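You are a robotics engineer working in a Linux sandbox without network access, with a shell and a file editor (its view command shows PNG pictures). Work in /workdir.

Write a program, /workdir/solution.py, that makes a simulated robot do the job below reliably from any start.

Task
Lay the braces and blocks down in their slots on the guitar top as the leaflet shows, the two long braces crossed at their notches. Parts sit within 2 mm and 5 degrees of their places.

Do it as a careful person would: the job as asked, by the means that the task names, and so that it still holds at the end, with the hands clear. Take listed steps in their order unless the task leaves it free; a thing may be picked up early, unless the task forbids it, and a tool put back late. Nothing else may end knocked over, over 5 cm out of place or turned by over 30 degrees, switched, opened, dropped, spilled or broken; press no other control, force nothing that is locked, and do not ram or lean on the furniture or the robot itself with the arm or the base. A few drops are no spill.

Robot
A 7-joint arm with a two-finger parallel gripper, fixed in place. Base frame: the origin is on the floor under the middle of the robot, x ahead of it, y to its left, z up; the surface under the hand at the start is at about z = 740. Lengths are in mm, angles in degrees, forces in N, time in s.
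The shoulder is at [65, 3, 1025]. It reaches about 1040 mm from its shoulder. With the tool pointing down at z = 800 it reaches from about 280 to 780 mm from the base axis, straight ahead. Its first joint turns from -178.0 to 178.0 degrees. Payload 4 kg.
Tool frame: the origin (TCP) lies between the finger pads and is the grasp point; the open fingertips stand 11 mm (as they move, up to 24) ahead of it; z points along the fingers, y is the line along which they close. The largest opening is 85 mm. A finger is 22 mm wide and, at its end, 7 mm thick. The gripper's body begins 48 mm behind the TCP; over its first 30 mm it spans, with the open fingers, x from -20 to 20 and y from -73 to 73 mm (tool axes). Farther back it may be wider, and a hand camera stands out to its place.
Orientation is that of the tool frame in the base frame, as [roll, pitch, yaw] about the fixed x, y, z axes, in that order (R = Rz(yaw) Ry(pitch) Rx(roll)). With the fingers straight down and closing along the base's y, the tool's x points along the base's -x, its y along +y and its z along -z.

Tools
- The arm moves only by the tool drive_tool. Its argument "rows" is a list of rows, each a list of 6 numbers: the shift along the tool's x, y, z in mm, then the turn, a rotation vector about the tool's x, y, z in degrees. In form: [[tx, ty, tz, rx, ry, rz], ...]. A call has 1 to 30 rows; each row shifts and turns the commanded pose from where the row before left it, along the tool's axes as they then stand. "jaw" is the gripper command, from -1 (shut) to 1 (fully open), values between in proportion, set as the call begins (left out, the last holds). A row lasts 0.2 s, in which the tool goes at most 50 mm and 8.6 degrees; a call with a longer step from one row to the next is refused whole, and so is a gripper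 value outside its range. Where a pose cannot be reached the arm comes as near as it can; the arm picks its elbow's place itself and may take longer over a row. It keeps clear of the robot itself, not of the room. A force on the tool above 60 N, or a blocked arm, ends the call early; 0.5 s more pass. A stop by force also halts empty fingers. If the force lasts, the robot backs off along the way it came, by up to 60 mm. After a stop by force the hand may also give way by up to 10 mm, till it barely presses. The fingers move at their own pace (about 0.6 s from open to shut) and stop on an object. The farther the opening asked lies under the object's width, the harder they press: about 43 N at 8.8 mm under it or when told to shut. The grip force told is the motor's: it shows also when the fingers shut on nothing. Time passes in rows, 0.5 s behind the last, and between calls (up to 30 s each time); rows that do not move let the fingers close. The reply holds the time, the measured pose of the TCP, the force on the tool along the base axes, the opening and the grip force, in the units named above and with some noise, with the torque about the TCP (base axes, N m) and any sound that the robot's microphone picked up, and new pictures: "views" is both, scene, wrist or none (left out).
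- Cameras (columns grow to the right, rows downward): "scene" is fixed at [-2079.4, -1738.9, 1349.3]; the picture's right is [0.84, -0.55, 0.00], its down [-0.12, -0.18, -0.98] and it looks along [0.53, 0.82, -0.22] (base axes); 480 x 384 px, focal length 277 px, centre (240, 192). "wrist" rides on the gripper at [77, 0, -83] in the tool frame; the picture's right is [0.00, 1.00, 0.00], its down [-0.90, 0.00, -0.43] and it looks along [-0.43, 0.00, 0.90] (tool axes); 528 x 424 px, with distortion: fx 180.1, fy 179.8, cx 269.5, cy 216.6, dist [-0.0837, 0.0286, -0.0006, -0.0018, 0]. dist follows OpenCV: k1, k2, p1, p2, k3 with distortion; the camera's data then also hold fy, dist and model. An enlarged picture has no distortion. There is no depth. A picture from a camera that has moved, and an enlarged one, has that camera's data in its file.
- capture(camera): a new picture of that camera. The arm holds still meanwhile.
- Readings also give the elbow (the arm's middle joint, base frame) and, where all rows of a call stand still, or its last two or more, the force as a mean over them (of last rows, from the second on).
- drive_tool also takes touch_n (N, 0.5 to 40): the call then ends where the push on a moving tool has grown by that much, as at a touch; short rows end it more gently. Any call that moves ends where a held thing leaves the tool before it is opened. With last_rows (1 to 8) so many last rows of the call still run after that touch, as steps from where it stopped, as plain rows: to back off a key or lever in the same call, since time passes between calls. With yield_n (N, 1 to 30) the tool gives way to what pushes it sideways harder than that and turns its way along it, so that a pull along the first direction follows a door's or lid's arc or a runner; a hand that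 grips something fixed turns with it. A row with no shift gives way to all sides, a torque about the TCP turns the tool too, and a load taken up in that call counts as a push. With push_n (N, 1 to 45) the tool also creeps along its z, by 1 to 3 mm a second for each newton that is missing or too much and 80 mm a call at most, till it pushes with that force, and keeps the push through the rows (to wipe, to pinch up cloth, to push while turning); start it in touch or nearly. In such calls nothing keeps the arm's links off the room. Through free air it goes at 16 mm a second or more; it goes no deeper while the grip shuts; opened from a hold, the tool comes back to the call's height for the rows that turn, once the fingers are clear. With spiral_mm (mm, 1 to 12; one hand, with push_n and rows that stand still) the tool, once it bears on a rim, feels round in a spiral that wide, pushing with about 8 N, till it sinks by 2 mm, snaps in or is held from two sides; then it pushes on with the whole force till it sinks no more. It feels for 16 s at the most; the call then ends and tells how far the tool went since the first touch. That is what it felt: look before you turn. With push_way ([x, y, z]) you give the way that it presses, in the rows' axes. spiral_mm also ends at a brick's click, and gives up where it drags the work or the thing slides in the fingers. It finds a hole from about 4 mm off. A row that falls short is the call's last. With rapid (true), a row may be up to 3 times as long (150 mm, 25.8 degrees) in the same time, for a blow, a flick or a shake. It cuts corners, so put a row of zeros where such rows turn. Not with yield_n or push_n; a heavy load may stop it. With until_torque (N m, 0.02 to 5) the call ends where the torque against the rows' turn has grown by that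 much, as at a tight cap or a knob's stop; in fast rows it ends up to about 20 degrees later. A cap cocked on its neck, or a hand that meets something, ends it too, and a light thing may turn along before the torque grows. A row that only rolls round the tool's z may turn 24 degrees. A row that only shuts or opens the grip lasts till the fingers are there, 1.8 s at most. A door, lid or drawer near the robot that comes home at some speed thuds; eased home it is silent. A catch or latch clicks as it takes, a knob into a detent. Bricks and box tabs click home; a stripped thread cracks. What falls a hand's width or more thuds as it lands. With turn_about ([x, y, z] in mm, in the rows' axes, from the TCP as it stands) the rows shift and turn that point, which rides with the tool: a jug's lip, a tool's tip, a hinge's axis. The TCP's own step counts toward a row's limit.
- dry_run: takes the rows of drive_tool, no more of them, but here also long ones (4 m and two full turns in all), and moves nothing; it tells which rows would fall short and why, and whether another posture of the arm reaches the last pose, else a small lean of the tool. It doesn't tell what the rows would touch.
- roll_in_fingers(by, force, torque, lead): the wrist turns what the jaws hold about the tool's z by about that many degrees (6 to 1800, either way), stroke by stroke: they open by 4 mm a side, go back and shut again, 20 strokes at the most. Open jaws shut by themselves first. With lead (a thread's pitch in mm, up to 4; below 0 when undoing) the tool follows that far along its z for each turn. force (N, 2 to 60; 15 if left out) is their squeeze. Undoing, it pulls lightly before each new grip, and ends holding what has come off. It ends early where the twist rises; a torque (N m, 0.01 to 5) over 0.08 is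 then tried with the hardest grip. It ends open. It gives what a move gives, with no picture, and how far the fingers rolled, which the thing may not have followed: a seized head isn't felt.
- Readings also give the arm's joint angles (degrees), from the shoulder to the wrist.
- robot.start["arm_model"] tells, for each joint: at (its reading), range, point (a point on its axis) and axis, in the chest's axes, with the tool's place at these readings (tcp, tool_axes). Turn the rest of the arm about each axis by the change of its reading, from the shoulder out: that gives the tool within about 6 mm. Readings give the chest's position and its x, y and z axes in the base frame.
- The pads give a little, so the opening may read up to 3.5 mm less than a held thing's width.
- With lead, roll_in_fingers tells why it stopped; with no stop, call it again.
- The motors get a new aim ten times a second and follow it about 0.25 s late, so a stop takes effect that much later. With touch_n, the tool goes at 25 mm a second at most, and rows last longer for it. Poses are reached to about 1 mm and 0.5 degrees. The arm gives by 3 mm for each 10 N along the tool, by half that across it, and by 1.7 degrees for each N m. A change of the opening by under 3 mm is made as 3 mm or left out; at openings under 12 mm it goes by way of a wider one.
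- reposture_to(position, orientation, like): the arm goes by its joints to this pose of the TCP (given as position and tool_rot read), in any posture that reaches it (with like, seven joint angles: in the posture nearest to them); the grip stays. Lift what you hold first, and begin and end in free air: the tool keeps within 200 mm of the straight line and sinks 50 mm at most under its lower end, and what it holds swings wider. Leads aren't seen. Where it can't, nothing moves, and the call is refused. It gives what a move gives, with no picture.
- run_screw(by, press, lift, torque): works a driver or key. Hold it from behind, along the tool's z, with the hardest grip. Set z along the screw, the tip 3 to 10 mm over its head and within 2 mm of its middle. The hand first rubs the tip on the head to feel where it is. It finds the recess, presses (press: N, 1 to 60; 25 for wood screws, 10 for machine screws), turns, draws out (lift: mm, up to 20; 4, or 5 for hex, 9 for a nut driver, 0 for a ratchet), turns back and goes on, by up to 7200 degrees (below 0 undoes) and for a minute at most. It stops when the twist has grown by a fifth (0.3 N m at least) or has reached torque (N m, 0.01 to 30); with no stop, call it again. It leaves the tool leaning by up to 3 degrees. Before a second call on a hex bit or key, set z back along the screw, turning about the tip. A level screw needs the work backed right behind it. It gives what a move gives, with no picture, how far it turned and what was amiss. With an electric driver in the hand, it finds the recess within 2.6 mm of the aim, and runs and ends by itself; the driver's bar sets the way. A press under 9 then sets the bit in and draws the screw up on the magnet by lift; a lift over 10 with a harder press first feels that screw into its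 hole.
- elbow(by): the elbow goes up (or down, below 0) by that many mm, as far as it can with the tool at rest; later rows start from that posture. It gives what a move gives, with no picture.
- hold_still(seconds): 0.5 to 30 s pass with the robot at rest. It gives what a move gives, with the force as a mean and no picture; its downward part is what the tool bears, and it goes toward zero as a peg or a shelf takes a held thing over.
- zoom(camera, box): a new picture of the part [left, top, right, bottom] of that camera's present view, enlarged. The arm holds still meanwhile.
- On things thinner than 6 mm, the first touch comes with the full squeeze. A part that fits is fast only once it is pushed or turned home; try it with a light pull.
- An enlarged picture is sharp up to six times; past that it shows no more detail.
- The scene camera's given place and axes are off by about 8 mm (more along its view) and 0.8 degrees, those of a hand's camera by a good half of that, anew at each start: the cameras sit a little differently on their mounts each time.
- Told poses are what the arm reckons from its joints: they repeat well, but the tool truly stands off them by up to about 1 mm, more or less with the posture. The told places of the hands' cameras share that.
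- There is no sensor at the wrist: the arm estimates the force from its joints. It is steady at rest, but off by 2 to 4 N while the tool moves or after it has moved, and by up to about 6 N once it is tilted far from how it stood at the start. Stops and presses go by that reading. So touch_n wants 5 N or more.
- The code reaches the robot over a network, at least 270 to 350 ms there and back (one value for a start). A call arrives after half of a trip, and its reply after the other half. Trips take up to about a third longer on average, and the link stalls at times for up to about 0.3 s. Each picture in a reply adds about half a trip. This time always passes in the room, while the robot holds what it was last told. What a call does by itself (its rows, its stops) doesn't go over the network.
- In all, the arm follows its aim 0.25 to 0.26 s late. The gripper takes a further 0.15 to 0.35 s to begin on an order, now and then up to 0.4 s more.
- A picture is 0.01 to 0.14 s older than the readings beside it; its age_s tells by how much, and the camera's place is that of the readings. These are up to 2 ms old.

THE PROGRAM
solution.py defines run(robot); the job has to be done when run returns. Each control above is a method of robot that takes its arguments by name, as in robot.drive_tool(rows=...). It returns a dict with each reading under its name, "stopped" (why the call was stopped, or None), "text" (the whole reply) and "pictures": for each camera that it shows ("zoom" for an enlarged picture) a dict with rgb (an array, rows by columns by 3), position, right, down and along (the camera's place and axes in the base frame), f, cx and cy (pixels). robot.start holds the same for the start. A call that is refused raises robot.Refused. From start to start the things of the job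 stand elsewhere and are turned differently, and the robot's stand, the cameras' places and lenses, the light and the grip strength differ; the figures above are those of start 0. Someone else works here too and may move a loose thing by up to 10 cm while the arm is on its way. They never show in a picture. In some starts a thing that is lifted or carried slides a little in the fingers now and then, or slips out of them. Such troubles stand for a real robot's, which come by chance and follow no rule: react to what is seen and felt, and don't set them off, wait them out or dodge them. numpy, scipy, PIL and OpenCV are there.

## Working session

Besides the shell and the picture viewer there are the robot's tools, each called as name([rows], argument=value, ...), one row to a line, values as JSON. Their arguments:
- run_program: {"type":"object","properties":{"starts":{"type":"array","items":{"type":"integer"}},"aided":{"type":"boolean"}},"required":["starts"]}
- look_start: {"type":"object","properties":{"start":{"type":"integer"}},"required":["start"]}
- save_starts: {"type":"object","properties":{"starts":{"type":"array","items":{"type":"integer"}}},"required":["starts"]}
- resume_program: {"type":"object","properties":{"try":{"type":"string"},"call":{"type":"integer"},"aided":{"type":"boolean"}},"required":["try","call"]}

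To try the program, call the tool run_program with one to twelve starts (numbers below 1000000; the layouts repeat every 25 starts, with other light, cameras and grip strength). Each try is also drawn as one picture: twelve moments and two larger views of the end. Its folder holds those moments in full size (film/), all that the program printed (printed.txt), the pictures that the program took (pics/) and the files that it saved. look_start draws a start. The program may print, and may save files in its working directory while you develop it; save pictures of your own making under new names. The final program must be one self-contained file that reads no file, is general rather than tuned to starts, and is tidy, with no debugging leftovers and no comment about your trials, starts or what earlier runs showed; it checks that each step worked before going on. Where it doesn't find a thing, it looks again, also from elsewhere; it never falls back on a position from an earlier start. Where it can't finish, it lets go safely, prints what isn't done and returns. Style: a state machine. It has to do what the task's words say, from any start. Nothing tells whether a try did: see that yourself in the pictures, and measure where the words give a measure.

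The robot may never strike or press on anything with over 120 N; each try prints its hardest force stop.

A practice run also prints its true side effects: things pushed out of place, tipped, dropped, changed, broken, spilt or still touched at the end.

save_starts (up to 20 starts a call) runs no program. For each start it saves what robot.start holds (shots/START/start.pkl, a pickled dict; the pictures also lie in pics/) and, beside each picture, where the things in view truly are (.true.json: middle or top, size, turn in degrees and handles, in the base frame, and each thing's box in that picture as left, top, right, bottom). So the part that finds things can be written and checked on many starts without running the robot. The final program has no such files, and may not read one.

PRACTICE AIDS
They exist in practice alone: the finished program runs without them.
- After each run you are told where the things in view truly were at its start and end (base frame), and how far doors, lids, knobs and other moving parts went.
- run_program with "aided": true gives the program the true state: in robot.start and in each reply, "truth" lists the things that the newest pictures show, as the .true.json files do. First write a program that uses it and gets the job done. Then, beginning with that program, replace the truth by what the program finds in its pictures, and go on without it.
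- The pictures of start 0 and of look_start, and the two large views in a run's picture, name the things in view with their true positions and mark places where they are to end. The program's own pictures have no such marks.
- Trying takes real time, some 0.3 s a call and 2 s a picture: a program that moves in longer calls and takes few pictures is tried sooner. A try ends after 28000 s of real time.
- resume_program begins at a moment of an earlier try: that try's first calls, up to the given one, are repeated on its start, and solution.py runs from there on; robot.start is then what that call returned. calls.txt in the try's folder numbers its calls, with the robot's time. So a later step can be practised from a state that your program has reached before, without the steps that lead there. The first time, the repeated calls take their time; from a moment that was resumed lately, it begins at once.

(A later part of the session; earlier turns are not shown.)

```bash
cd /workdir/dev; cat p4_scene.py
```

```text
# ------------------------------------------------------------------ what lies on the bench
CELL = 1.5
GRID = np.stack(np.meshgrid(np.arange(-330, 620, CELL), np.arange(-760, 760, CELL), indexing="ij"), -1)


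class Part:
    """A brace or block.  `doubt` names what is still to be looked at: its stance or its notch."""

    def __init__(self, kind, T, doubt=None):
        self.kind, self.pose, self.doubt = kind, T, doubt

    @property
    def shape(self):
        return SHAPES[self.kind]

    @property
    def middle(self):
        return apply(self.pose, (0, 0, self.shape.height / 2))

    @property
    def level(self):
        return np.abs(self.pose[2, :3]).max() > 0.995

    def solid(self):
        return apply(self.pose, self.shape.vertices)


def stance(part):
    """A frame under the part's middle with z upwards, and the part's axes along its x, y and z."""
    turn = part.pose[:3, :3]
    up = int(np.abs(turn[2]).argmax())
    axes = [axis for axis in range(3) if axis != up] + [up]
    frame = np.eye(4)
    frame[:3, 0], frame[:3, 2] = turn[:, axes[0]], turn[:, up] * np.sign(turn[2, up])
    frame[:3, 1] = np.cross(frame[:3, 2], frame[:3, 0])
    frame[:3, 3] = part.middle - frame[:3, 2] * part.shape.size[up] / 2
    return frame, axes


def laid_flat(part, height):
    """The part's pose if it lay at this height on the face that is most nearly underneath."""
    frame, _ = stance(part)
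    return pose((*part.middle[:2], height), heading(frame)) @ inv(frame) @ part.pose


def bare_bench(view):
    """The pixels that show the green bench."""
    green = (view.woodiness < -0.06) & (view.blueness < -0.02) & (view.brightness > 20)
    level = np.median(view.woodiness[green]) if green.mean() > 0.02 else -0.16
    return (view.woodiness < 0.25 * level + 0.01) & (view.woodiness < -0.02) & (view.blueness < 0)


def disc(x, y, radius, height):
    return np.array([apply(pose((x, y, height), angle), (radius, 0, 0)) for angle in range(0, 360, 10)])


def sound_hole(wider, height):
    return disc(*SOUND_HOLE[:2], SOUND_HOLE[2] + wider, height)


@functools.lru_cache(maxsize=None)
def plain_map(own_slot):
    """The distance from the board's wood on a grid of millimetres round the board's middle."""
    plain = np.ones((600, 600), np.uint8)
    polygons = [(BOARD_BOX[[0, 2, 6, 4]] * 1.02, 0), (MAT_POLYGON * 0.985, 1), (sound_hole(0, MAT_TOP), 0)]
    polygons += [(slot_outline(slot), 0) for slot in range(len(SLOTS)) if slot != own_slot]
    for points, value in polygons:
        cv2.fillPoly(plain, [np.rint((points[:, 1::-1] + 300) * 16).astype(np.int32)], value, cv2.LINE_8, 4)
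    return cv2.distanceTransform(plain, cv2.DIST_L2, 3)


def match_footprint(worth, size):
    """The best place for a rectangle on a map of worths: score, cell, angle and the cells under it."""
    rows, cols = worth.shape
    spread, best = int(np.hypot(*size) / 2) + 1, (-np.inf, (0, 0), 0.0)
    if size[0] > 1.8 * np.hypot(rows, cols):
        return (*best, np.zeros(worth.shape, bool))

    def footprint(along_rows, along_cols, angle):
        offsets = np.stack(np.meshgrid(along_rows, along_cols, indexing="ij"), -1)
        return (np.abs(offsets @ pose(yaw=angle)[:2, :2]) <= size / 2).all(-1)

    steps = np.arange(-spread, spread + 1)
    for angle in np.arange(0, 180, min(10.0, 200 / size[0])):
        model = footprint(steps, steps, angle).astype(np.float32)
        match = cv2.filter2D(worth, -1, model * size.prod() / model.sum(), borderType=cv2.BORDER_CONSTANT)
        _, score, _, (col, row) = cv2.minMaxLoc(cv2.blur(match, (3, 3)))
        best = max(best, (score, (row, col), angle))
    score, (row, col), angle = best
    return (*best, footprint(np.arange(rows) - row, np.arange(cols) - col, angle))


def poses_in_lump(shape, points):
    """Rough poses of a part that fills about the space of these points."""
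    middle = points.mean(0)
    if shape.length > 3 * max(shape.width, shape.height):
        axis = np.linalg.eigh(np.cov(points.T))[1][:, -1]
        middle = middle + axis * np.percentile((points - middle) @ axis, [2, 98]).mean()
        yaw, pitch = np.degrees([np.arctan2(axis[1], axis[0]), -np.arcsin(axis[2])])
        angles = [(yaw, pitch, roll) for roll in range(0, 360 if shape.scalloped else 180, 45)]
    else:
        angles = [(yaw, *tilt) for yaw in range(0, 180, 30) for tilt in ((0, 0), (0, 45), (0, 90), (0, 135), (90, 0))]
    return [pose(middle, *turn) @ pose((0, 0, -shape.height / 2)) for turn in angles]


class Scene:
    """The board and its hue, the bench's bounds in the board frame, the leaflet and the parts."""

    def __init__(self, board):
        self.board, self.level = board, board[2, 3]
        self.bounds = self.leaflet = self.rest = self.hue = None
        self.loose, self.laid = [], {}

    def parts(self, *without):
        return [p for p in self.loose + list(self.laid.values()) if p not in without]

    def missing(self):
        """The kinds of which a part is neither laid nor known on the bench; long braces count alike."""
        def tally(kinds):
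            return collections.Counter(LOWER if kind == UPPER else kind for kind in kinds)

        return sorted(tally(slot[0] for slot in SLOTS) - tally(part.kind for part in self.parts()))

    def fixtures(self):
        solids = [apply(self.board, BOARD_BOX)]
        solids += [apply(self.board, np.vstack([bout, bout * (1, 1, 0)])) for bout in MAT_BOUTS]
        solids += [] if self.leaflet is None else [apply(self.leaflet, LEAFLET)]
        return solids

    def rest_bars(self):
        return [] if self.rest is None else [apply(self.rest, bar) for bar in REST_BARS]

    def covered(self, view, *without, margin=2.0):
        """The pixels that the fingers, the plate's rest or known parts take up."""
        mask = view.paint([] if PLATE in self.missing() else self.rest_bars(), grow=2)
        for part in without:
            mask &= ~view.paint_part(part.kind, part.pose)
        mask |= view.fingers(margin)
        for part in self.parts(*without):
            if view.faces(part.solid()):
                mask |= view.paint_part(part.kind, part.pose, grow=2)
        return mask

    def off_bench(self, view, solids):
        """The pixels that show these solids, or what lies beyond the bench."""
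        mask = view.paint([solid for solid in solids if view.faces(solid)], grow=2)
        at = apply(inv(self.board), view.on_level(self.level))[:, :2]
        return mask | ~((at > self.bounds[0] + 5) & (at < self.bounds[1] - 3)).all(1).reshape(mask.shape)

    def on_board(self, points):
        return (np.abs(apply(inv(self.board), points)[..., :2] - (0, BOARD_SHIFT)) < np.array(BOARD_HALF) - 3).all(-1).any()

    def on_bench(self, points, margin):
        return (apply(inv(self.board), points)[:, :2] > self.bounds[0] + margin).all()

    def lies_flat(self, part):
        """Whether the part lies on the bench with one of its faces."""
        return part.level and part.solid()[:, 2].min() < self.level + 2

    def pale(self, view):
        """The pixels that may look like light wood: the guitar top's, and the board's edge."""
        def flat(polygons, grow=0):
            return view.paint(faces=[apply(self.board, polygon) for polygon in polygons], grow=grow)

        low = BOARD_TOP / MAT_TOP
        edge = flat([MAT_POLYGON * (1.075, 1.04, height) for height in (low, 1)], 2)
        edge &= ~flat([MAT_POLYGON * (0.985, 0.99, 1)])
        edge |= view.paint(self.fixtures()[:1], grow=3) & ~flat([BOARD_BOX[[1, 3, 7, 5]] * (0.975, 0.985, 1)])
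        hole = flat([sound_hole(1.5, MAT_TOP)], 1) & ~(flat([sound_hole(-6, BOARD_TOP)]) & flat([sound_hole(-6, MAT_TOP)]))
        floors, rims = (flat([slot_outline(slot, SLOT_PLAY, height) for slot in range(len(SLOTS))], 1)
                        for height in (0, SLOT_DEPTH))
        return edge | hole | floors & rims | flat([disc(x, y, 7, BOARD_TOP) for x, y in SCREWS], 1)

    def plain(self, points, own_slot=None):
        """How far points at the mat's height keep off any wood of the board, in mm."""
        cells = np.rint(apply(inv(self.board), points)[:, :2] + 300).astype(int).clip(0, 599)
        return plain_map(own_slot)[cells[:, 0], cells[:, 1]]

    def wooden(self, view, own_slot=None):
        """The pixels in which wood of the board may show, against which a part does not stand out."""
        return (self.plain(view.on_level(self.level + MAT_TOP), own_slot) < 1.5).reshape(view.warm.shape)

    # -------------------------------------------------------------- the fixed things
    def votes(self, views, masks, height, cells=GRID):
        """For each cell of the grid at this height, how many views have it in their masks."""
        points = apply(self.board, np.dstack([cells, np.full(cells.shape[:2], height)]))
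        counts = np.zeros((len(masks[0]),) + cells.shape[:2], np.uint8)
        for view, own in zip(views, masks):
            pixels = view.project(points).astype(np.float32)
            for count, mask in zip(counts, own):
                count += cv2.remap(mask.astype(np.uint8), pixels, None, cv2.INTER_NEAREST)
        return counts

    def map_bench(self, views):
        """Find the board's hue, the bench's edges and the leaflet."""
        self.hue = np.median(np.concatenate([
            view.hue[view.paint(self.fixtures()[:1]) & ~view.paint(self.fixtures()[1:3], grow=4) & ~view.fingers()]
            for view in views]))
        masks = [(bare_bench(view) & ~view.fingers(), ~view.fingers()) for view in views]
        green, seen = self.votes(views, masks, 0.0)
        bare = cv2.morphologyEx((green > 0).astype(np.uint8), cv2.MORPH_OPEN, np.ones((7, 7), np.uint8)) > 0
        spans = [np.flatnonzero(bare.sum(1 - axis) > 60)[[0, -1]] for axis in (0, 1)]
        self.bounds = np.array([GRID[i, j] for i, j in zip(*spans)])
        within = ((GRID > self.bounds[0]) & (GRID < self.bounds[1])).all(-1) & (GRID[..., 0] > BOARD_HALF[0] + 5)
        taken = np.where(within & (seen > 0), np.where(bare, -1.0, 1.0), 0.0).astype(np.float32)
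        size, best = int(560 / CELL), (0.0, None)
        local = (np.stack(np.meshgrid(*[np.arange(size)] * 2, indexing="ij"), -1) - size // 2) * CELL
        for angle in np.arange(-30, 30.1, 1.0):
            x, y = np.moveaxis(local @ pose(yaw=angle)[:2, :2], -1, 0)
            depth = np.minimum(x + LEAFLET_HALF[0], LEAFLET_HALF[1] - np.abs(y))
            model = (np.sign(depth) * (np.abs(depth) < 20) * (x < 40)).astype(np.float32)
            match = cv2.filter2D(taken, -1, model, borderType=cv2.BORDER_CONSTANT) / np.abs(model).sum()
            _, score, _, (col, row) = cv2.minMaxLoc(match)
            if score > max(best[0], 0.5):
                best = score, self.board @ pose((*GRID[row, col], 0), angle)
        self.leaflet = best[1]

    # -------------------------------------------------------------- the parts
    def evidence(self, view, *without):
        """The view, where it can tell nothing, where it shows wood and where the bare bench."""
        unknown = self.covered(view, *without) | self.off_bench(view, self.fixtures())
        bare = bare_bench(view)
        return view, unknown, ~unknown & ~bare & (view.warm > 0), ~unknown & bare

    def evidence_by_hue(self, view, dark, *without):
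        """The like for a dark or a light part that may lie anywhere, also on the template."""
        brown = view.paint(self.fixtures()[:1], grow=3) & ~view.paint(faces=[apply(self.board, MAT_POLYGON)])
        brown |= view.paint([apply(self.board, sound_hole(1.5, MAT_TOP))], grow=1)
        tinted = view.hue > self.hue + 0.05 * brown if dark else view.hue < self.hue - 0.06
        tinted = ndimage.binary_opening(tinted & (view.yellow > 0.08 * view.brightness + 3) & ~bare_bench(view), np.ones((3, 3)))
        hidden = self.covered(view, *without) | self.off_bench(view, self.fixtures()[3:] + self.rest_bars())
        unknown = hidden if dark else hidden | self.pale(view)
        grown = ndimage.binary_dilation(tinted)
        return view.showing(grown if dark else tinted), unknown, tinted & ~unknown, ~grown & ~hidden

    def settled(self, kind, T):
        """T, raised as far as the part would else be sunk into the mat."""
        points = apply(T, SHAPES[kind].points)
        within = (np.abs(apply(inv(self.board), points)[:, :2]) < BOARD_HALF).all(1)
        lowest = points[within & (self.plain(points) > 2), 2].min(initial=np.inf)
        return raised(T, np.clip(self.level + MAT_TOP - lowest, 0, 3))

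    def rested(self, kind, T):
        """Whether a part at T is the bridge plate on its rest."""
        return kind == PLATE and T[2, 3] > self.level + 5 and T[2, 2] > 0.995 and not self.on_board(T[:3, 3])

    def judge(self, evidence, kind, T, reaches=(5, 3, 1.5), askew=False):
        """Fit a loose part: its pose, the area of wood that it explains, and its truth (0 to 1)."""
        shape = SHAPES[kind]
        evidence = [e for e in evidence if e[0].inside(e[0].project(apply(T, shape.points[::9]))).any()]
        on_rest = self.rested(kind, T) and PLATE in self.missing()

        def bars(view, T):
            return view.paint([apply(raised(T, -REST_HEIGHT), bar) for bar in REST_BARS] if on_rest else [])

        up = np.abs(T[2, :3]) > 0.8
        sights = [(view, unknown | bars(view, T) & ~view.paint_part(kind, T)) for view, unknown, _, _ in evidence]
        T, share = fit_part(sights, kind, T, np.where(np.r_[~up, up] | askew, 8, FIXED), reaches)
        right = wrong = 0.0
        points = apply(T, (shape.points[::3] - (0, 0, shape.height / 2)) * 0.8 + (0, 0, shape.height / 2))
        seen = np.zeros(len(points), bool)
        for view, _, wood, bare in evidence:
            mask = view.paint_part(kind, T) | bars(view, T)
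            area = (np.linalg.norm(T[:3, 3] - view.eye) / view.focal[0]) ** 2
            right, wrong = right + area * (mask & wood).sum(), wrong + area * (mask & bare).sum()
            seen |= view.inside(view.project(points)) & view.lookup(wood, view.project(points))
        borne = (apply(inv(self.board), points)[:, :2] > self.bounds[0] + 4).all(1).mean() > 0.6
        worth = (right - wrong) * (0.5 + share) * (0.6 + 0.4 * seen.mean())
        return T, worth * borne, min(share + 0.3, 1.0) * right / (right + wrong + 1e-6) * borne

    def restings(self, fallen):
        """The ways in which the missing parts may rest: kind, pose over the bench, size."""
        for kind in self.missing():
            shape, turns = SHAPES[kind], [np.eye(4)]
            if fallen:
                turns += [pose(roll=roll) for roll in ((90, -90, 180) if shape.scalloped else (90,))]
                turns += [pose(pitch=90)] if "block" in kind else []
            for turn in turns:
                low, high = np.sort(apply(turn, shape.corners[[0, -1]]), 0)
                yield kind, shifted(turn, -np.r_[(low + high)[:2] / 2, low[2]]), high - low
            if kind == PLATE:
                yield kind, pose((0, 0, REST_HEIGHT)), shape.size + (0, 0, REST_HEIGHT)

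    def guesses(self, views, masks, window, patch, fallen, floor=0.0):
        """The parts and poses whose footprints fit into a patch of the grid at this height, the fullest first."""
        cells, found = GRID[window], []
        wood, bare, dark = self.votes(views, masks, floor + 3.0, cells)
        for kind, resting, size in self.restings(fallen):
            clear = bare + (0 if SHAPES[kind].scalloped else self.votes(views, masks, floor + size[2] - 2, cells)[1])
            worth = np.where(clear > 0, -1.0, 1.0 * patch).astype(np.float32)
            score, cell, angle, under = match_footprint(worth, size[:2] / CELL)
            is_dark = dark[under].sum() > 0.4 * wood[under].sum()
            if score > 0.35 * size[:2].prod() / CELL ** 2 and is_dark == SHAPES[kind].dark:
                found.append((score, kind, self.board @ pose((*cells[cell], floor), angle) @ resting))
        found.sort(key=lambda guess: -guess[0])
        return [(kind, T) for score, kind, T in found if score > 0.3 * found[0][0]]

    def drop_moved(self, views):
        """Forget the loose parts whose places these views show without them."""
        for part in list(self.loose):
            points = apply(part.pose, part.shape.points[::5])
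            showing = [view for view in views if view.faces(points) and view.inside(view.project(points), 8).mean() > 0.3]
            evidence = [self.evidence(view, part) for view in showing]
            if any((~view.lookup(unknown, view.project(points))).mean() > 0.3 for view, unknown, _, _ in evidence):
                T, _, truth = self.judge(evidence, part.kind, part.pose, reaches=(2, 1.5))
                if truth < 0.75 or np.linalg.norm(T[:3, 3] - part.pose[:3, 3]) > 3:
                    self.loose.remove(part)

    def find_parts(self, views, fallen, close=False):
        """Add the missing parts that explain the wood in these views.  They may have `fallen` over."""
        while self.missing():
            evidence, fits = [self.evidence(view) for view in views], []
            masks = [(wood, cv2.erode(bare.astype(np.uint8), np.ones((2, 2), np.uint8)), wood & (view.hue > self.hue))
                     for view, _, wood, bare in evidence]
            wood, bare, _ = self.votes(views, masks, 3.0)
            _, labels, stats, _ = cv2.connectedComponentsWithStats(((wood > 0) & (bare == 0)).astype(np.uint8))
            for label in np.flatnonzero(stats[1:, 4] * CELL ** 2 > 80) + 1:
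                left, top, width, height = stats[label, :4]
                window = np.s_[max(top - 8, 0):top + height + 8, max(left - 8, 0):left + width + 8]
                fits += self.best_fit(evidence, self.guesses(views, masks, window, labels[window] == label, fallen), fallen)
            if not fits:
                break
            for kind, T, _, _ in sorted(fits, key=lambda fit: -fit[3]):
                if kind in self.missing():
                    self.add(kind, T, "stance" if fallen and not close else None)

    def best_fit(self, evidence, guesses, fallen):
        """The fit that explains most, as a list of one or none.  A fallen part may lean on something."""
        fits = sorted(((kind, *self.judge(evidence, kind, T)) for kind, T in guesses), key=lambda fit: -fit[2])
        if fallen and fits and fits[0][3] < (0.8 if fits[0][0] == PLATE else 0.95):
            for kind, T, _, _ in fits[:3]:
                T, area, truth = self.judge(evidence, kind, T, (6, 4, 3, 1.5), askew=True)
                if -2 < apply(T, SHAPES[kind].vertices)[:, 2].min() - self.level < 20:
                    fits.append((kind, T, area / 1.15, truth))
        return sorted((fit for fit in fits if fit[3] > 0.7), key=lambda fit: -fit[2])[:1]

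    def add(self, kind, T, doubt):
        if T[2, 2] < 0 and not SHAPES[kind].scalloped:
            T = T @ pose((0, 0, SHAPES[kind].height), roll=180)
        self.loose.append(Part(kind, T, doubt or ("notch" if kind == LOWER and T[2, 2] > 0.995 else None)))
        if self.rested(kind, T) and (self.rest is None or np.linalg.norm(self.rest[:2, 3] - T[:2, 3]) > 25):
            self.rest = pose((*T[:2, 3], self.level), heading(T))

    # -------------------------------------------------------------- parts that have gone astray
    def hull(self, evidence, heights, cells, least):
        """The points, and their labels, of lumps that `least` views show as wood and none as bare."""
        masks = [(wood, bare) for _, _, wood, bare in evidence]
        counts = np.array([self.votes([e[0] for e in evidence], masks, height, cells) for height in heights])
        solid = (counts[:, 0] >= least) & (counts[:, 1] == 0)
        layer, row, col = np.nonzero(solid)
        labels = ndimage.label(solid, np.ones((3, 3, 3)))[0][solid]
        return np.c_[cells[row, col], np.asarray(heights)[layer]], labels

    def traces(self, views, least):
        """Where `least` views show wood of a missing part's colour: that colour and a place, the plainest first."""
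        found = []
        for dark in {SHAPES[kind].dark for kind in self.missing()}:
            points, labels = self.hull([self.evidence_by_hue(view, dark) for view in views], range(3, 46, 6), GRID, least)
            found += [(size, dark, apply(self.board, points[labels == label].mean(0)))
                      for label, size in enumerate(np.bincount(labels)) if size > 12]
        return [(dark, place) for _, dark, place in sorted(found, key=lambda trace: -trace[0])]

    def in_slots(self, place, kinds):
        """The ways in which parts of these kinds may lie in an empty slot at this place."""
        for slot, kind, roll in itertools.product(set(range(len(SLOTS))) - set(self.laid), kinds, (0, 90, -90)):
            seat, hollow, shape = slot_pose(self.board, slot), SHAPES[SLOTS[slot][0]], SHAPES[kind]
            (x, y, _), room = apply(inv(seat), place), (hollow.length - shape.length) / 2
            fits = room >= 0 and shape.size[2 if roll else 1] < hollow.width + 2 * SLOT_PLAY
            if fits and abs(x) < hollow.length / 2 and abs(y) < hollow.width / 2 + 8:
                T = seat @ pose((np.clip(x, -room, room), 0, 0), roll=roll) @ pose((0, 0, -shape.height / 2))
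                yield kind, laid_flat(Part(kind, T), seat[2, 3])

    def stray_guesses(self, evidence, dark, place, kinds):
        """Rough poses for parts of these kinds, from the lumps of wood round a place and from their footprints."""
        reach = max(0.75 * SHAPES[kind].length + 25 for kind in kinds)
        middle = apply(inv(self.board), place)[:2] - GRID[0, 0]
        low, high = np.clip((middle + [[-reach], [reach]]) / CELL, 0, None).astype(int)
        window, views = np.s_[low[0]:high[0] + 1, low[1]:high[1] + 1], [e[0] for e in evidence]
        masks = [(wood, bare, wood & dark) for _, _, wood, bare in evidence]
        patch = self.votes(views, masks, MAT_TOP + 3, GRID[window])[0] > 0
        guesses = self.guesses(views, masks, window, patch, True, MAT_TOP) + list(self.in_slots(place, kinds))
        points, labels = self.hull(evidence, np.arange(1, 90, 2.0), GRID[window], 2)
        sizes = np.bincount(labels, minlength=1)
        if sizes.max() > 30:
            big = sizes[labels] > 0.15 * sizes.max()
            points, labels = apply(self.board, points[big]), labels[big]
            nearest = labels == labels[np.linalg.norm(points - place, axis=1).argmin()]
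            lumps = [points] if nearest.all() else [points, points[nearest]]
            guesses += [(kind, T) for kind in kinds for lump in lumps for T in poses_in_lump(SHAPES[kind], lump)]
        return guesses

    def find_stray(self, views, dark, place, guesses, least=0.7):
        """Add the missing part that lies, in whatever pose, at this place, if it fits that well at `least`."""
        kinds = [kind for kind in self.missing() if SHAPES[kind].dark == dark]
        evidence = [self.evidence_by_hue(view, dark) for view in views]
        guesses = guesses + self.stray_guesses(evidence, dark, place, kinds)
        fits = [(kind, *self.judge(evidence, kind, T, (9, 6, 4), askew=True)) for kind, T in guesses if kind in kinds]
        fits = [(kind, *self.judge(evidence, kind, T, (4, 3, 2, 1.5), askew=True))
                for kind, T, _, _ in sorted(fits, key=lambda fit: -fit[2])[:6]]
        for kind, T, _, _ in sorted(fits, key=lambda fit: -fit[2])[:2]:
            flat = laid_flat(Part(kind, T), self.level + MAT_TOP)
            if abs(flat[2, 3] - T[2, 3]) < 5:
                T, area, truth = self.judge(evidence, kind, flat, (3, 2, 1.5))
                fits.append((kind, T, 1.1 * area, truth))
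        log('   strays', [(k[:5], round(a), round(float(t), 2)) for k, _, a, t in fits])
        fits = [fit for fit in fits if fit[3] > least and fit[2] > 0.3 * SHAPES[fit[0]].size[:2].prod()]
        if fits:
            kind, T, _, _ = max(fits, key=lambda fit: fit[2])
            aside = np.linalg.norm((T[:3, 3] - place)[:2]) > 30
            self.add(kind, self.settled(kind, T), "stance" if aside else None)
```

```bash
cd /workdir/dev; cat devlog.py odd.sh hh.sh res.py; ls ../runs | tail -15; ./odd.sh 054_start25 | head -60
```

```text
# ---- dev
import pickle as _pk, time as _tm
_N=[0]; _JOB=[]; CAP=[2000]; PREP=[]
def _pic(v):
    M=v.tool@MOUNT
    return dict(rgb=v.rgb.astype(np.uint8),f=v.focal[0],cx=v.centre[0]+.5,cy=v.centre[1]+.5,position=M[:3,3],right=M[:3,0],down=M[:3,1],along=M[:3,2],opening=v.opening,err=untwist(inv(M)@v.camera))
def _scene(S):
    return dict(board=S.board,bounds=S.bounds,leaflet=S.leaflet,rest=S.rest,hue=S.hue,loose=[(p.kind,p.pose,p.doubt) for p in S.loose],laid={k:(p.kind,p.pose) for k,p in S.laid.items()})
def _tr(J,d):
    if 'held' not in d or not d['truth']: return ''
    m=J.part.middle; t=min(d['truth'],key=lambda t:np.linalg.norm(m-t['centre']))
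    return f" truth {((t['centre']-m)@J.arm.tool[:3,:3]).round(1)} {wrap(t['yaw']-heading(J.part.pose),180):.0f} tilt {t.get('tilt')}"
def log(*a,dump=None):
    J=_JOB[0]; tag=''
    if a[0]=='state' and J.arm.reply['time_s']>CAP[0]: raise GiveUp('time cap')
    if dump:
        _N[0]+=1; d=dict(dump); d['views']=[_pic(v) for v in d['views']]; d['scene']=_scene(d['scene']); d['truth']=J.arm.last_truth
        tag=f' #{_N[0]}'+_tr(J,d); _pk.dump(d,open(f'd{_N[0]:03d}.pkl','wb'))
    with np.printoptions(suppress=True,linewidth=200), open('log.txt','a') as f: print(f"{J.arm.reply['time_s']:6.1f}",*a,tag,file=f)
def run(robot):
    if 'wrist' not in robot.start.get('pictures',{}): robot.start['pictures']=robot.capture(camera='wrist')['pictures']
    J=Job(robot); _JOB.append(J); J.arm.last_truth=None; z=robot.zoom
    class R:
        def __getattr__(s,k): return getattr(robot,k)
        def zoom(s,**k):
            r=z(**k); J.arm.last_truth=r.get('truth'); return r
    J.arm.robot=R()
    for f in PREP: f(J)
    J.run()
#!/bin/sh
./hh.sh "$@" | grep -v "|rim [-0-9.]* |lower\( s[02]:[-0-9.]*\)* |home [-0-9.]* ok[-0-9.]*\( |read_notch\)\?$" | grep -v "^ |find_template |calibrate$" | sed 's/|review\( ok[-0-9.]*\)*/|review/'
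#!/bin/sh
./h.sh "$1" ${2:-0} ${3:-9999} ${4:-130} | sed 's/ ih #[0-9]* \[[^]]*\]\( -\?[0-9]* tilt [0-9]*\)\?//g' | cut -c1-${5:-260}
"""res.py RUN DUMP TIME [extra]: solution.py that goes on from this dump's scene; prints the call to resume at."""
import sys,pickle,re,os,numpy as np
run,n,t=sys.argv[1],int(sys.argv[2]),float(sys.argv[3])
os.system('sh mk.sh')
D=pickle.load(open(f'../runs/{run}/d{n:03d}.pkl','rb')); s=D['scene']; err=pickle.load(open(f'../runs/{run}/d001.pkl','rb'))['views'][0]['err']
open('../solution.py','a').write(f'''
def _prep(J):
    s=_pk.loads({pickle.dumps(s)!r}); S=Scene(s['board']); S.bounds,S.leaflet,S.rest,S.hue=s['bounds'],s['leaflet'],s['rest'],s['hue']
    S.loose=[Part(*p) for p in s['loose']]; S.laid={{i:Part(*v) for i,v in s['laid'].items()}}
    J.scene=S; J.arm.mount_error=np.array({err.tolist()}); J.planner=Planner(J.arm,S); J.find_template=J.choose
    J.tries["parts were not found where they had been seen"]=1
    if 'wrist' not in J.robot.start.get('pictures',{{}}): J.robot.start['pictures']=J.robot.capture(camera='wrist')['pictures']
PREP.append(_prep)
'''+sys.stdin.read())
L=[l for l in open(f'../runs/{run}/calls.txt')]
for l in L:
    m=re.findall(r'[\d.]+',l)
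    if len(m)>1 and abs(float(m[1])-t)<0.3: print(l[:100].strip())
053_start22
053_start23
053_start24
054_start25
054_start27
054_start28
054_start29
054_start30
054_start31
054_start32
054_start33
054_start34
054_start35
054_start38
054_start39
39 level 739.7727790502034 [-2.43 -1.71 -2.48 0.04 -0.15 -0.22] |survey
61 found 16 [] #1
158 SLOT 2 bridge plate cost 2.9 [34, 22, 0, 0] lay [180. -0. 0] look 0.99 #10 grip 21.8 |lower 3.3 |home 2.1 2.1 2.2 1.5 round #13 strays [bridg, 15219, 0.96, bridg, 1
227 clear bridge plate [-0. -55. 17. 1. -27. 178] None |make_room
```

```bash
cd /workdir/dev; awk '$1>=155 && $1<240' ../runs/054_start25/log.txt | cut -c1-200; echo; grep -n "bridge plate" ../runs/054_start34/log.txt | head -3;  awk '$1>=150 && $1<250' ../runs/054_start34/log.txt | cut -c1-200; cat dl.py; cat t48.py
```

```text
 155.6    at [-59, 20, 11, 134, -3, 19, -18] 
 155.6    reg [ 0.09 -0.44 -0.   -0.    0.   -0.05] 41 1.0 
 158.5    at [-31, 29, 16, 117, -4, 30, -42] 
 158.5    reg [-0.   -0.47 -0.   -0.    0.   -0.02] 31 1.0 
 158.5    seen  #9
 158.5    check [ 0.56 -0.9   0.04] 0.98 wrong 1313 9550 slot 1 end -1.1 2 
 158.5 state choose 
 158.5 state select 
 158.5 SLOT 2 bridge plate cost 2.9 [34, 22, 0, 0] lay  [180.  -0.   0.] 
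 158.5 state approach 
 162.9    at [4, 39, 1, 91, 0, 51, -50] 
 162.9    look [-0.37 -0.09 -0.3 ] 0.99  #10
 169.9    down [0.51 0.39 0.57 0.1  0.   0.02] None 
 169.9 state grip 
 171.7    grip 21.8 24.8 [-0.3, -0.8, 0.6] 
 171.7    inhand [-0.85 -0.32 -0.19] 0.57 21.8  #11 truth [ 0.8 -0.3 -0. ] 1 tilt 0
 171.7 state carry 
 176.0    at [-54, 39, -4, 98, 4, 43, 3] 
 176.0    inhand [-0.    0.05 -0.11] 0.64 21.8  #12 truth [ 0.2 -0.1  0.4] -0 tilt 1
 176.0    reg [ 0.15  0.15 -0.   -0.   -0.   -0.04] 144 0.94 
 176.0 state lower 
 180.5    touch [ 0.6  -1.16 -3.27  0.2  -0.1  -0.01] [-0.9, -1.3, 0.1] 
 180.5 state release 
 183.5 state press_home 
 189.1    touch [ 0.18  0.18 -2.12 -0.1   0.2   0.  ] [-0.4, -1.6, 1.3] 
 191.5    touch [ 0.18  0.18 -2.12 -0.1   0.2   0.  ] [-1.2, 0.1, 1.5] 
 202.0    touch [ 0.6  -0.24 -2.22 -0.1  -0.2  -0.  ] [0.2, -0.6, 1.3] 
 214.4    touch [ 0.1   0.67 -1.52  0.1   0.2  -0.  ] [0.3, -0.6, 0.7] 
 216.2 state choose 
 216.2 state examine 
 218.4    at [-37, 32, -1, 105, 3, 35, -12] 
 218.4    reg [ 0.26  0.05 -0.    0.   -0.    0.02] 270 0.72 
 221.3    at [-30, 18, 1, 133, 5, 21, -18] 
 221.3    reg [-0.17  0.34 -0.    0.    0.    0.13] 303 0.8 
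 224.5    at [-73, 20, -8, 131, -1, 22, 23] 
 224.5    reg [-0.37 -0.45 -0.   -0.    0.    0.17] 353 0.89 
 227.2    at [-63, 34, -6, 103, 2, 36, 12] 
 227.2    reg [ 0.63 -0.14 -0.   -0.    0.   -0.03] 321 0.84 
 227.2    round [ 370. -341.  760.]  #13
 227.2    strays [('bridg', 15219, 0.96), ('bridg', 15219, 0.96), ('bridg', 15219, 0.96), ('bridg', 15219, 0.96), ('bridg', 15219, 0.96), ('bridg', 15219, 0.96), ('bridg', 13322, 0.86), ('bridg', 1332
 227.2 state choose 
 227.2 state clear_template 
 227.2    clear bridge plate [ -0. -55.  17.   1. -27. 178.] None 
 227.2 state make_room 

66: 158.5 SLOT 2 bridge plate cost 2.9 [34, 22, 0, 0] lay  [180.  -0.   0.] 
100: 225.6    clear bridge plate [  0. -54.  17.   0. -24. 178.] None 
 151.9    touch [-0.1  -0.37 -0.26 -0.1   0.1   0.  ] [-0.9, 0.5, 0.8] 
 153.6 state check 
 155.6    at [50, 23, 13, 129, -1, 23, -38] 
 155.6    reg [-0.11 -0.33 -0.   -0.    0.   -0.03] 43 0.93 
 158.5    at [67, 35, 14, 105, -2, 37, -54] 
 158.5    reg [-0.74 -0.05  0.    0.    0.    0.1 ] 30 1.0 
 158.5    seen  #9
 158.5    check [-0.92 -0.62 -0.36] 0.98 wrong 1226 9613 slot 1 end -1.1 2 
 158.5 state choose 
 158.5 state select 
 158.5 SLOT 2 bridge plate cost 2.9 [34, 22, 0, 0] lay  [180.  -0.   0.] 
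 158.5 state approach 
 162.6    at [92, 48, -2, 70, 1, 61, -50] 
 162.6    look [-0.68 -0.41 -0.99] 1.0  #10
 169.4    down [-0.49 -0.51  0.1   0.   -0.2   0.31] None 
 169.4 state grip 
 171.2    grip 22.0 25.6 [0.0, -0.2, 1.5] 
 171.2    inhand [-0.45  0.03 -0.05] 0.63 22.0  #11 truth [ 0.   0.4 -1.3] 1 tilt 0
 171.2 state carry 
 175.3    at [46, 44, -4, 88, 4, 49, -6] 
 175.3    inhand [-0.02  0.08 -0.12] 0.67 22.0  #12 truth [-0.5  0.9 -1.3] -0 tilt 0
 175.3    reg [ 0.33  0.54 -0.   -0.   -0.   -0.07] 132 0.9 
 175.3 state lower 
 179.8    touch [ 0.46 -1.51 -3.04 -0.1  -0.   -0.11] [-0.3, 0.2, 0.6] 
 179.8 state release 
 182.6 state press_home 
 187.9    touch [ 0.07 -0.28 -2.26 -0.1  -0.2  -0.  ] [-0.7, 0.1, 0.6] 
 190.3    touch [ 0.   -0.21 -2.16  0.1   0.    0.1 ] [-1.0, -0.7, 2.4] 
 200.9    touch [ 0.   -0.07 -2.06  0.1   0.    0.1 ] [-0.2, -0.8, 1.0] 
 213.2    touch [ 0.92  0.57 -1.66  0.1   0.    0.1 ] [0.3, 0.2, 2.0] 
 215.0 state choose 
 215.0 state examine 
 217.0    at [62, 40, -2, 91, 6, 42, -22] 
 217.0    reg [ 0.5   0.14 -0.    0.   -0.    0.07] 198 0.52 
 219.9    at [70, 25, -1, 120, 7, 28, -31] 
 219.9    reg [ 0.01 -0.1  -0.    0.    0.    0.06] 276 0.67 
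 222.7    at [35, 22, -7, 126, 5, 24, 0] 
 222.7    reg [-0.17 -0.27 -0.   -0.    0.    0.09] 384 0.91 
 225.6    at [38, 37, -6, 96, 5, 39, -1] 
 225.6    reg [ 0.73  0.09 -0.   -0.   -0.   -0.05] 321 0.79 
 225.6    round [376. 407. 759.]  #13
 225.6    strays [('bridg', 16616, 0.97), ('bridg', 16616, 0.97), ('bridg', 16616, 0.97), ('bridg', 16616, 0.97), ('bridg', 16616, 0.97), ('bridg', 16616, 0.97), ('bridg', 13162, 0.85), ('bridg', 1316
 225.6 state choose 
 225.6 state clear_template 
 225.6    clear bridge plate [  0. -54.  17.   0. -24. 178.] None 
 225.6 state make_room 
from lib import *
import json,glob,pickle
def load(f,err,opening=85):
    d=json.load(open(f[:-4]+'.json')); d['rgb']=cv2.imread(f)[:,:,::-1]; return View(d,opening,err)
def draw(v,kind,T,im=None,col=(255,0,255),k=1):
    im=cv2.resize(v.rgb.astype(np.uint8)[:,:,::-1],None,fx=k,fy=k,interpolation=cv2.INTER_CUBIC) if im is None else im
    for f in SHAPES[kind].faces: cv2.polylines(im,[np.rint(((v.project(apply(T,f))+.5)*k-.5)*16).astype(np.int32)],True,col,1,cv2.LINE_AA,4)
    return im
def sheet(ims,n,path='../pics/a.png',size=None):
    if size: ims=[cv2.resize(i,size,interpolation=cv2.INTER_AREA) for i in ims]
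    ims=list(ims)+[ims[0]*0]*(-len(ims)%n); cv2.imwrite(path,np.vstack([np.hstack(ims[i:i+n]) for i in range(0,len(ims),n)]))
def truth(s):
    th={}
    for c in ('scene','wrist'):
        for t in json.load(open(f'../shots/{s%25}/pics/000_{c}.true.json'))['things']: th[(t['name'],tuple(t['centre']))]=t
    return list(th.values())
def loadd(f):
    D=pickle.load(open(f,'rb')); D['views']=[View(d,d['opening'],d['err']) for d in D['views']]; s=D['scene']; S=Scene(s['board']); S.bounds,S.leaflet,S.rest=s['bounds'],s['leaflet'],s['rest']; S.hue=s.get('hue')
    for k,T,sure in s['loose']: S.loose.append(Part(k,T)); S.loose[-1].doubt=sure
    S.laid={i:Part(*v) for i,v in s['laid'].items()}; D['scene']=S; return D
def bgr(v): return v.rgb.astype(np.uint8)[:,:,::-1].copy()
def edge(im,m,col=(255,0,255)): cv2.drawContours(im,cv2.findContours(m.astype(np.uint8),cv2.RETR_LIST,1)[0],-1,col,1); return im
def crop(v,im,P,r,size=300):
    c=v.project(np.array(P,float)); return cv2.resize(cv2.getRectSubPix(im,(2*r,2*r),tuple(map(float,c))),(size,size),interpolation=cv2.INTER_CUBIC)
log=lambda *a,**k:None
import lib; lib.log=lambda *a,**k: print(*a)
from dl import *
import sys
class A(Arm):
    def __init__(s,st):
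        R=pickle.load(open(f'../shots/{st%25}/start.pkl','rb'))
        s.shoulder=np.array(R['chest position'],float); s.shoulder[:2]+=R['arm_model']['point'][0][:2]; s.tool=hand((400,0,1000),0); s.opening=85; s.command=s.tool
def setup(run,n):
    D=loadd(f'../runs/{run}/d{int(n):03d}.pkl'); S=D['scene']; a=A(int(run.split('start')[1])); return D,S,a,Planner(a,S)
if __name__=='__main__':
    D,S,a,P=setup(*sys.argv[1:3])
    print('shoulder in board',apply(inv(S.board),a.shoulder).round())
    for p in S.loose:
        print(p.kind,untwist(inv(S.board)@p.pose).round())
        if p.kind=='tone bar':
            def bs(part,options):
                room=Room(S,part)
                for w,st in options: print('  ',[round(room.around_hand(T,0),1) for T in st[:2]],[np.round(a.joints(T)) for T in st[:2]],[P.workable(T) for T in st[:2]])
            P.best_stroke=bs; P.tipping(p)
```

```bash
cd /workdir/dev; for r in ../runs/04[5-9]_* ../runs/05*; do b=$(basename $r); [ -f $r/log.txt ] && ./hh.sh $b | grep -o "SLOT [0-9]* [a-z ]* cost.*|home [-0-9.]* [-0-9.]\+[-0-9. ]*\|clear [a-z ]*\[.*|home [-0-9. ]*" | sed "s/ cost.*|lower/ /; s/^/$b /" | cut -c1-150; done | head -70; echo; for r in ../runs/05*; do b=$(basename $r); [ -f $r/log.txt ] && ./hh.sh $b | grep -o "SLOT 2 .*|home [-0-9. ]*" | sed 's/.*|lower//' ; done | tr '\n' ';'
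```

```text
049_start1 SLOT 3 short brace  1.9 1.0 0.7 |home 2.5 2.4 2.6 2.3 2.3 
049_start11 clear square cleat [-63. -161. 16. 18. 9. 44] [29. 17. 0. 0] |home 0.1 
049_start12 SLOT 4 short brace  3.4 1.7 1.7 1.6 3.9 -0.1 |home 1.9 1.9 1.9 1.9 1.9 
049_start13 clear long lower brace [-11. -8. 18. -0. 0. 48] [21. 9. 0. 0] |home 3.3 3.3 3.6 3.4 3.4 
049_start13 SLOT 12 long lower brace  2.7 -2.2 |home 2.1 2.1 0.2 
049_start16 SLOT 1 square cleat  2.2 1.3 2.1 1.6 1.8 1.4 1.1 0.8 |home 4.0 3.9 0.3 
049_start16 SLOT 3 short brace  3.7 3.3 3.0 2.8 2.9 2.8 2.4 0.7 |home 2.4 2.4 2.3 2.5 2.3 
049_start16 clear short brace [-52. 100. 17. -2. 5. 90] [19. 7. 0. 0] |home 2.4 2.4 2.5 2.5 2.7 
049_start16 SLOT 3 short brace  3.3 2.9 1.0 0.9 0.5 |home 2.4 2.4 2.6 0.1 
049_start16 SLOT 4 short brace  3.1 1.4 1.3 1.2 1.5 1.5 1.4 1.3 0.8 |home 2.7 2.7 2.7 0.3 
049_start16 SLOT 5 short brace  3.4 3.0 2.9 2.0 |home 2.5 2.4 2.4 2.8 2.8 
049_start16 SLOT 5 short brace  3.4 1.4 1.4 1.3 1.3 1.0 1.1 1.0 1.2 1.1 1.2 1.1 0.9 0.8 |home 2.7 2.6 2.4 2.5 2.6 
049_start16 SLOT 5 short brace  0.3 |home 2.7 2.6 2.5 2.6 2.7 
049_start16 clear short brace [-72. -19. 17. 7. 1. 138] [20. 8. 0. 0] |home 2.6 2.6 2.6 2.5 2.6 
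049_start16 SLOT 5 short brace  3.1 1.1 1.3 1.2 1.2 1.0 1.1 1.0 1.1 1.0 1.0 0.9 0.7 |home 2.4 2.3 2.7 2.5 2.9 
049_start16 SLOT 5 short brace  2.8 1.0 1.2 1.1 1.1 1.0 4.4 0.7 |home 2.6 2.6 2.6 2.7 2.5 
049_start16 SLOT 5 short brace  3.3 1.2 1.5 1.3 1.0 0.9 4.4 2.2 2.2 2.1 2.0 -0.1 |home 2.5 2.4 2.7 2.5 2.5 
049_start19 SLOT 3 short brace  1.3 0.2 |home 2.6 2.8 2.6 2.8 2.6 
049_start19 SLOT 5 short brace  3.6 |home 2.5 2.5 2.6 2.6 2.9 
049_start19 clear short brace [-74. -19. 17. 1. 6. -41] [19. 7. 0. 0] |home 2.8 2.8 2.7 2.7 2.7 
049_start19 SLOT 7 short brace  1.3 0.1 |home 2.8 2.7 2.9 2.8 2.8 
049_start19 SLOT 7 short brace  1.4 -0.0 |home 2.7 2.2 0.3 
049_start4 SLOT 3 short brace  3.2 1.3 1.3 0.8 |home 2.6 2.7 2.9 2.6 2.6 
049_start4 SLOT 7 short brace  3.6 0.6 |home 2.8 2.7 0.6 
053_start11 SLOT 0 flat strip  3.6 |home 2.6 2.6 0.1 
053_start17 clear long lower brace [9. -8. 15. 0. 0. 132] [21. 9. 0. 0] |home -3.3 
053_start23 clear short brace [72. -19. 17. 1. -4. 42] [19. 7. 0. 0] |home 2.6 2.5 0.2 
054_start25 SLOT 2 bridge plate  3.3 |home 2.1 2.1 2.2 1.5 
054_start34 SLOT 2 bridge plate  3.0 |home 2.3 2.2 2.1 1.7 

 3.4 |home 0.2 ; 2.5 |home 0.1 ; 3.5 |home 0.8 ; 2.9 |home -0.1 ; 3.3 |home 0.1 ; 2.7 |home 0.2 ; 2.3 |home -0.2 ; 3.0 |home -0.0 ; 3.0 |home 0.2 ; 3.7 |home 0.3 ; 3.3 |home 2.1 2.1 2.2 1.5 ; 2.6 |home -0.1 ; 3.1 |home 0.2 ; 2.7 |home -0.1 ; 3.2 |home 0.3 ; 2.9 |home 0.1 ; 2.8 |home 0.2 ; 3.0 |home 0.0 ; 3.0 |home 2.3 2.2 2.1 1.7 ; 2.6 |home -0.1 ; 3.3 |home 0.4 ; 2.6 |home 0.2 ;
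```

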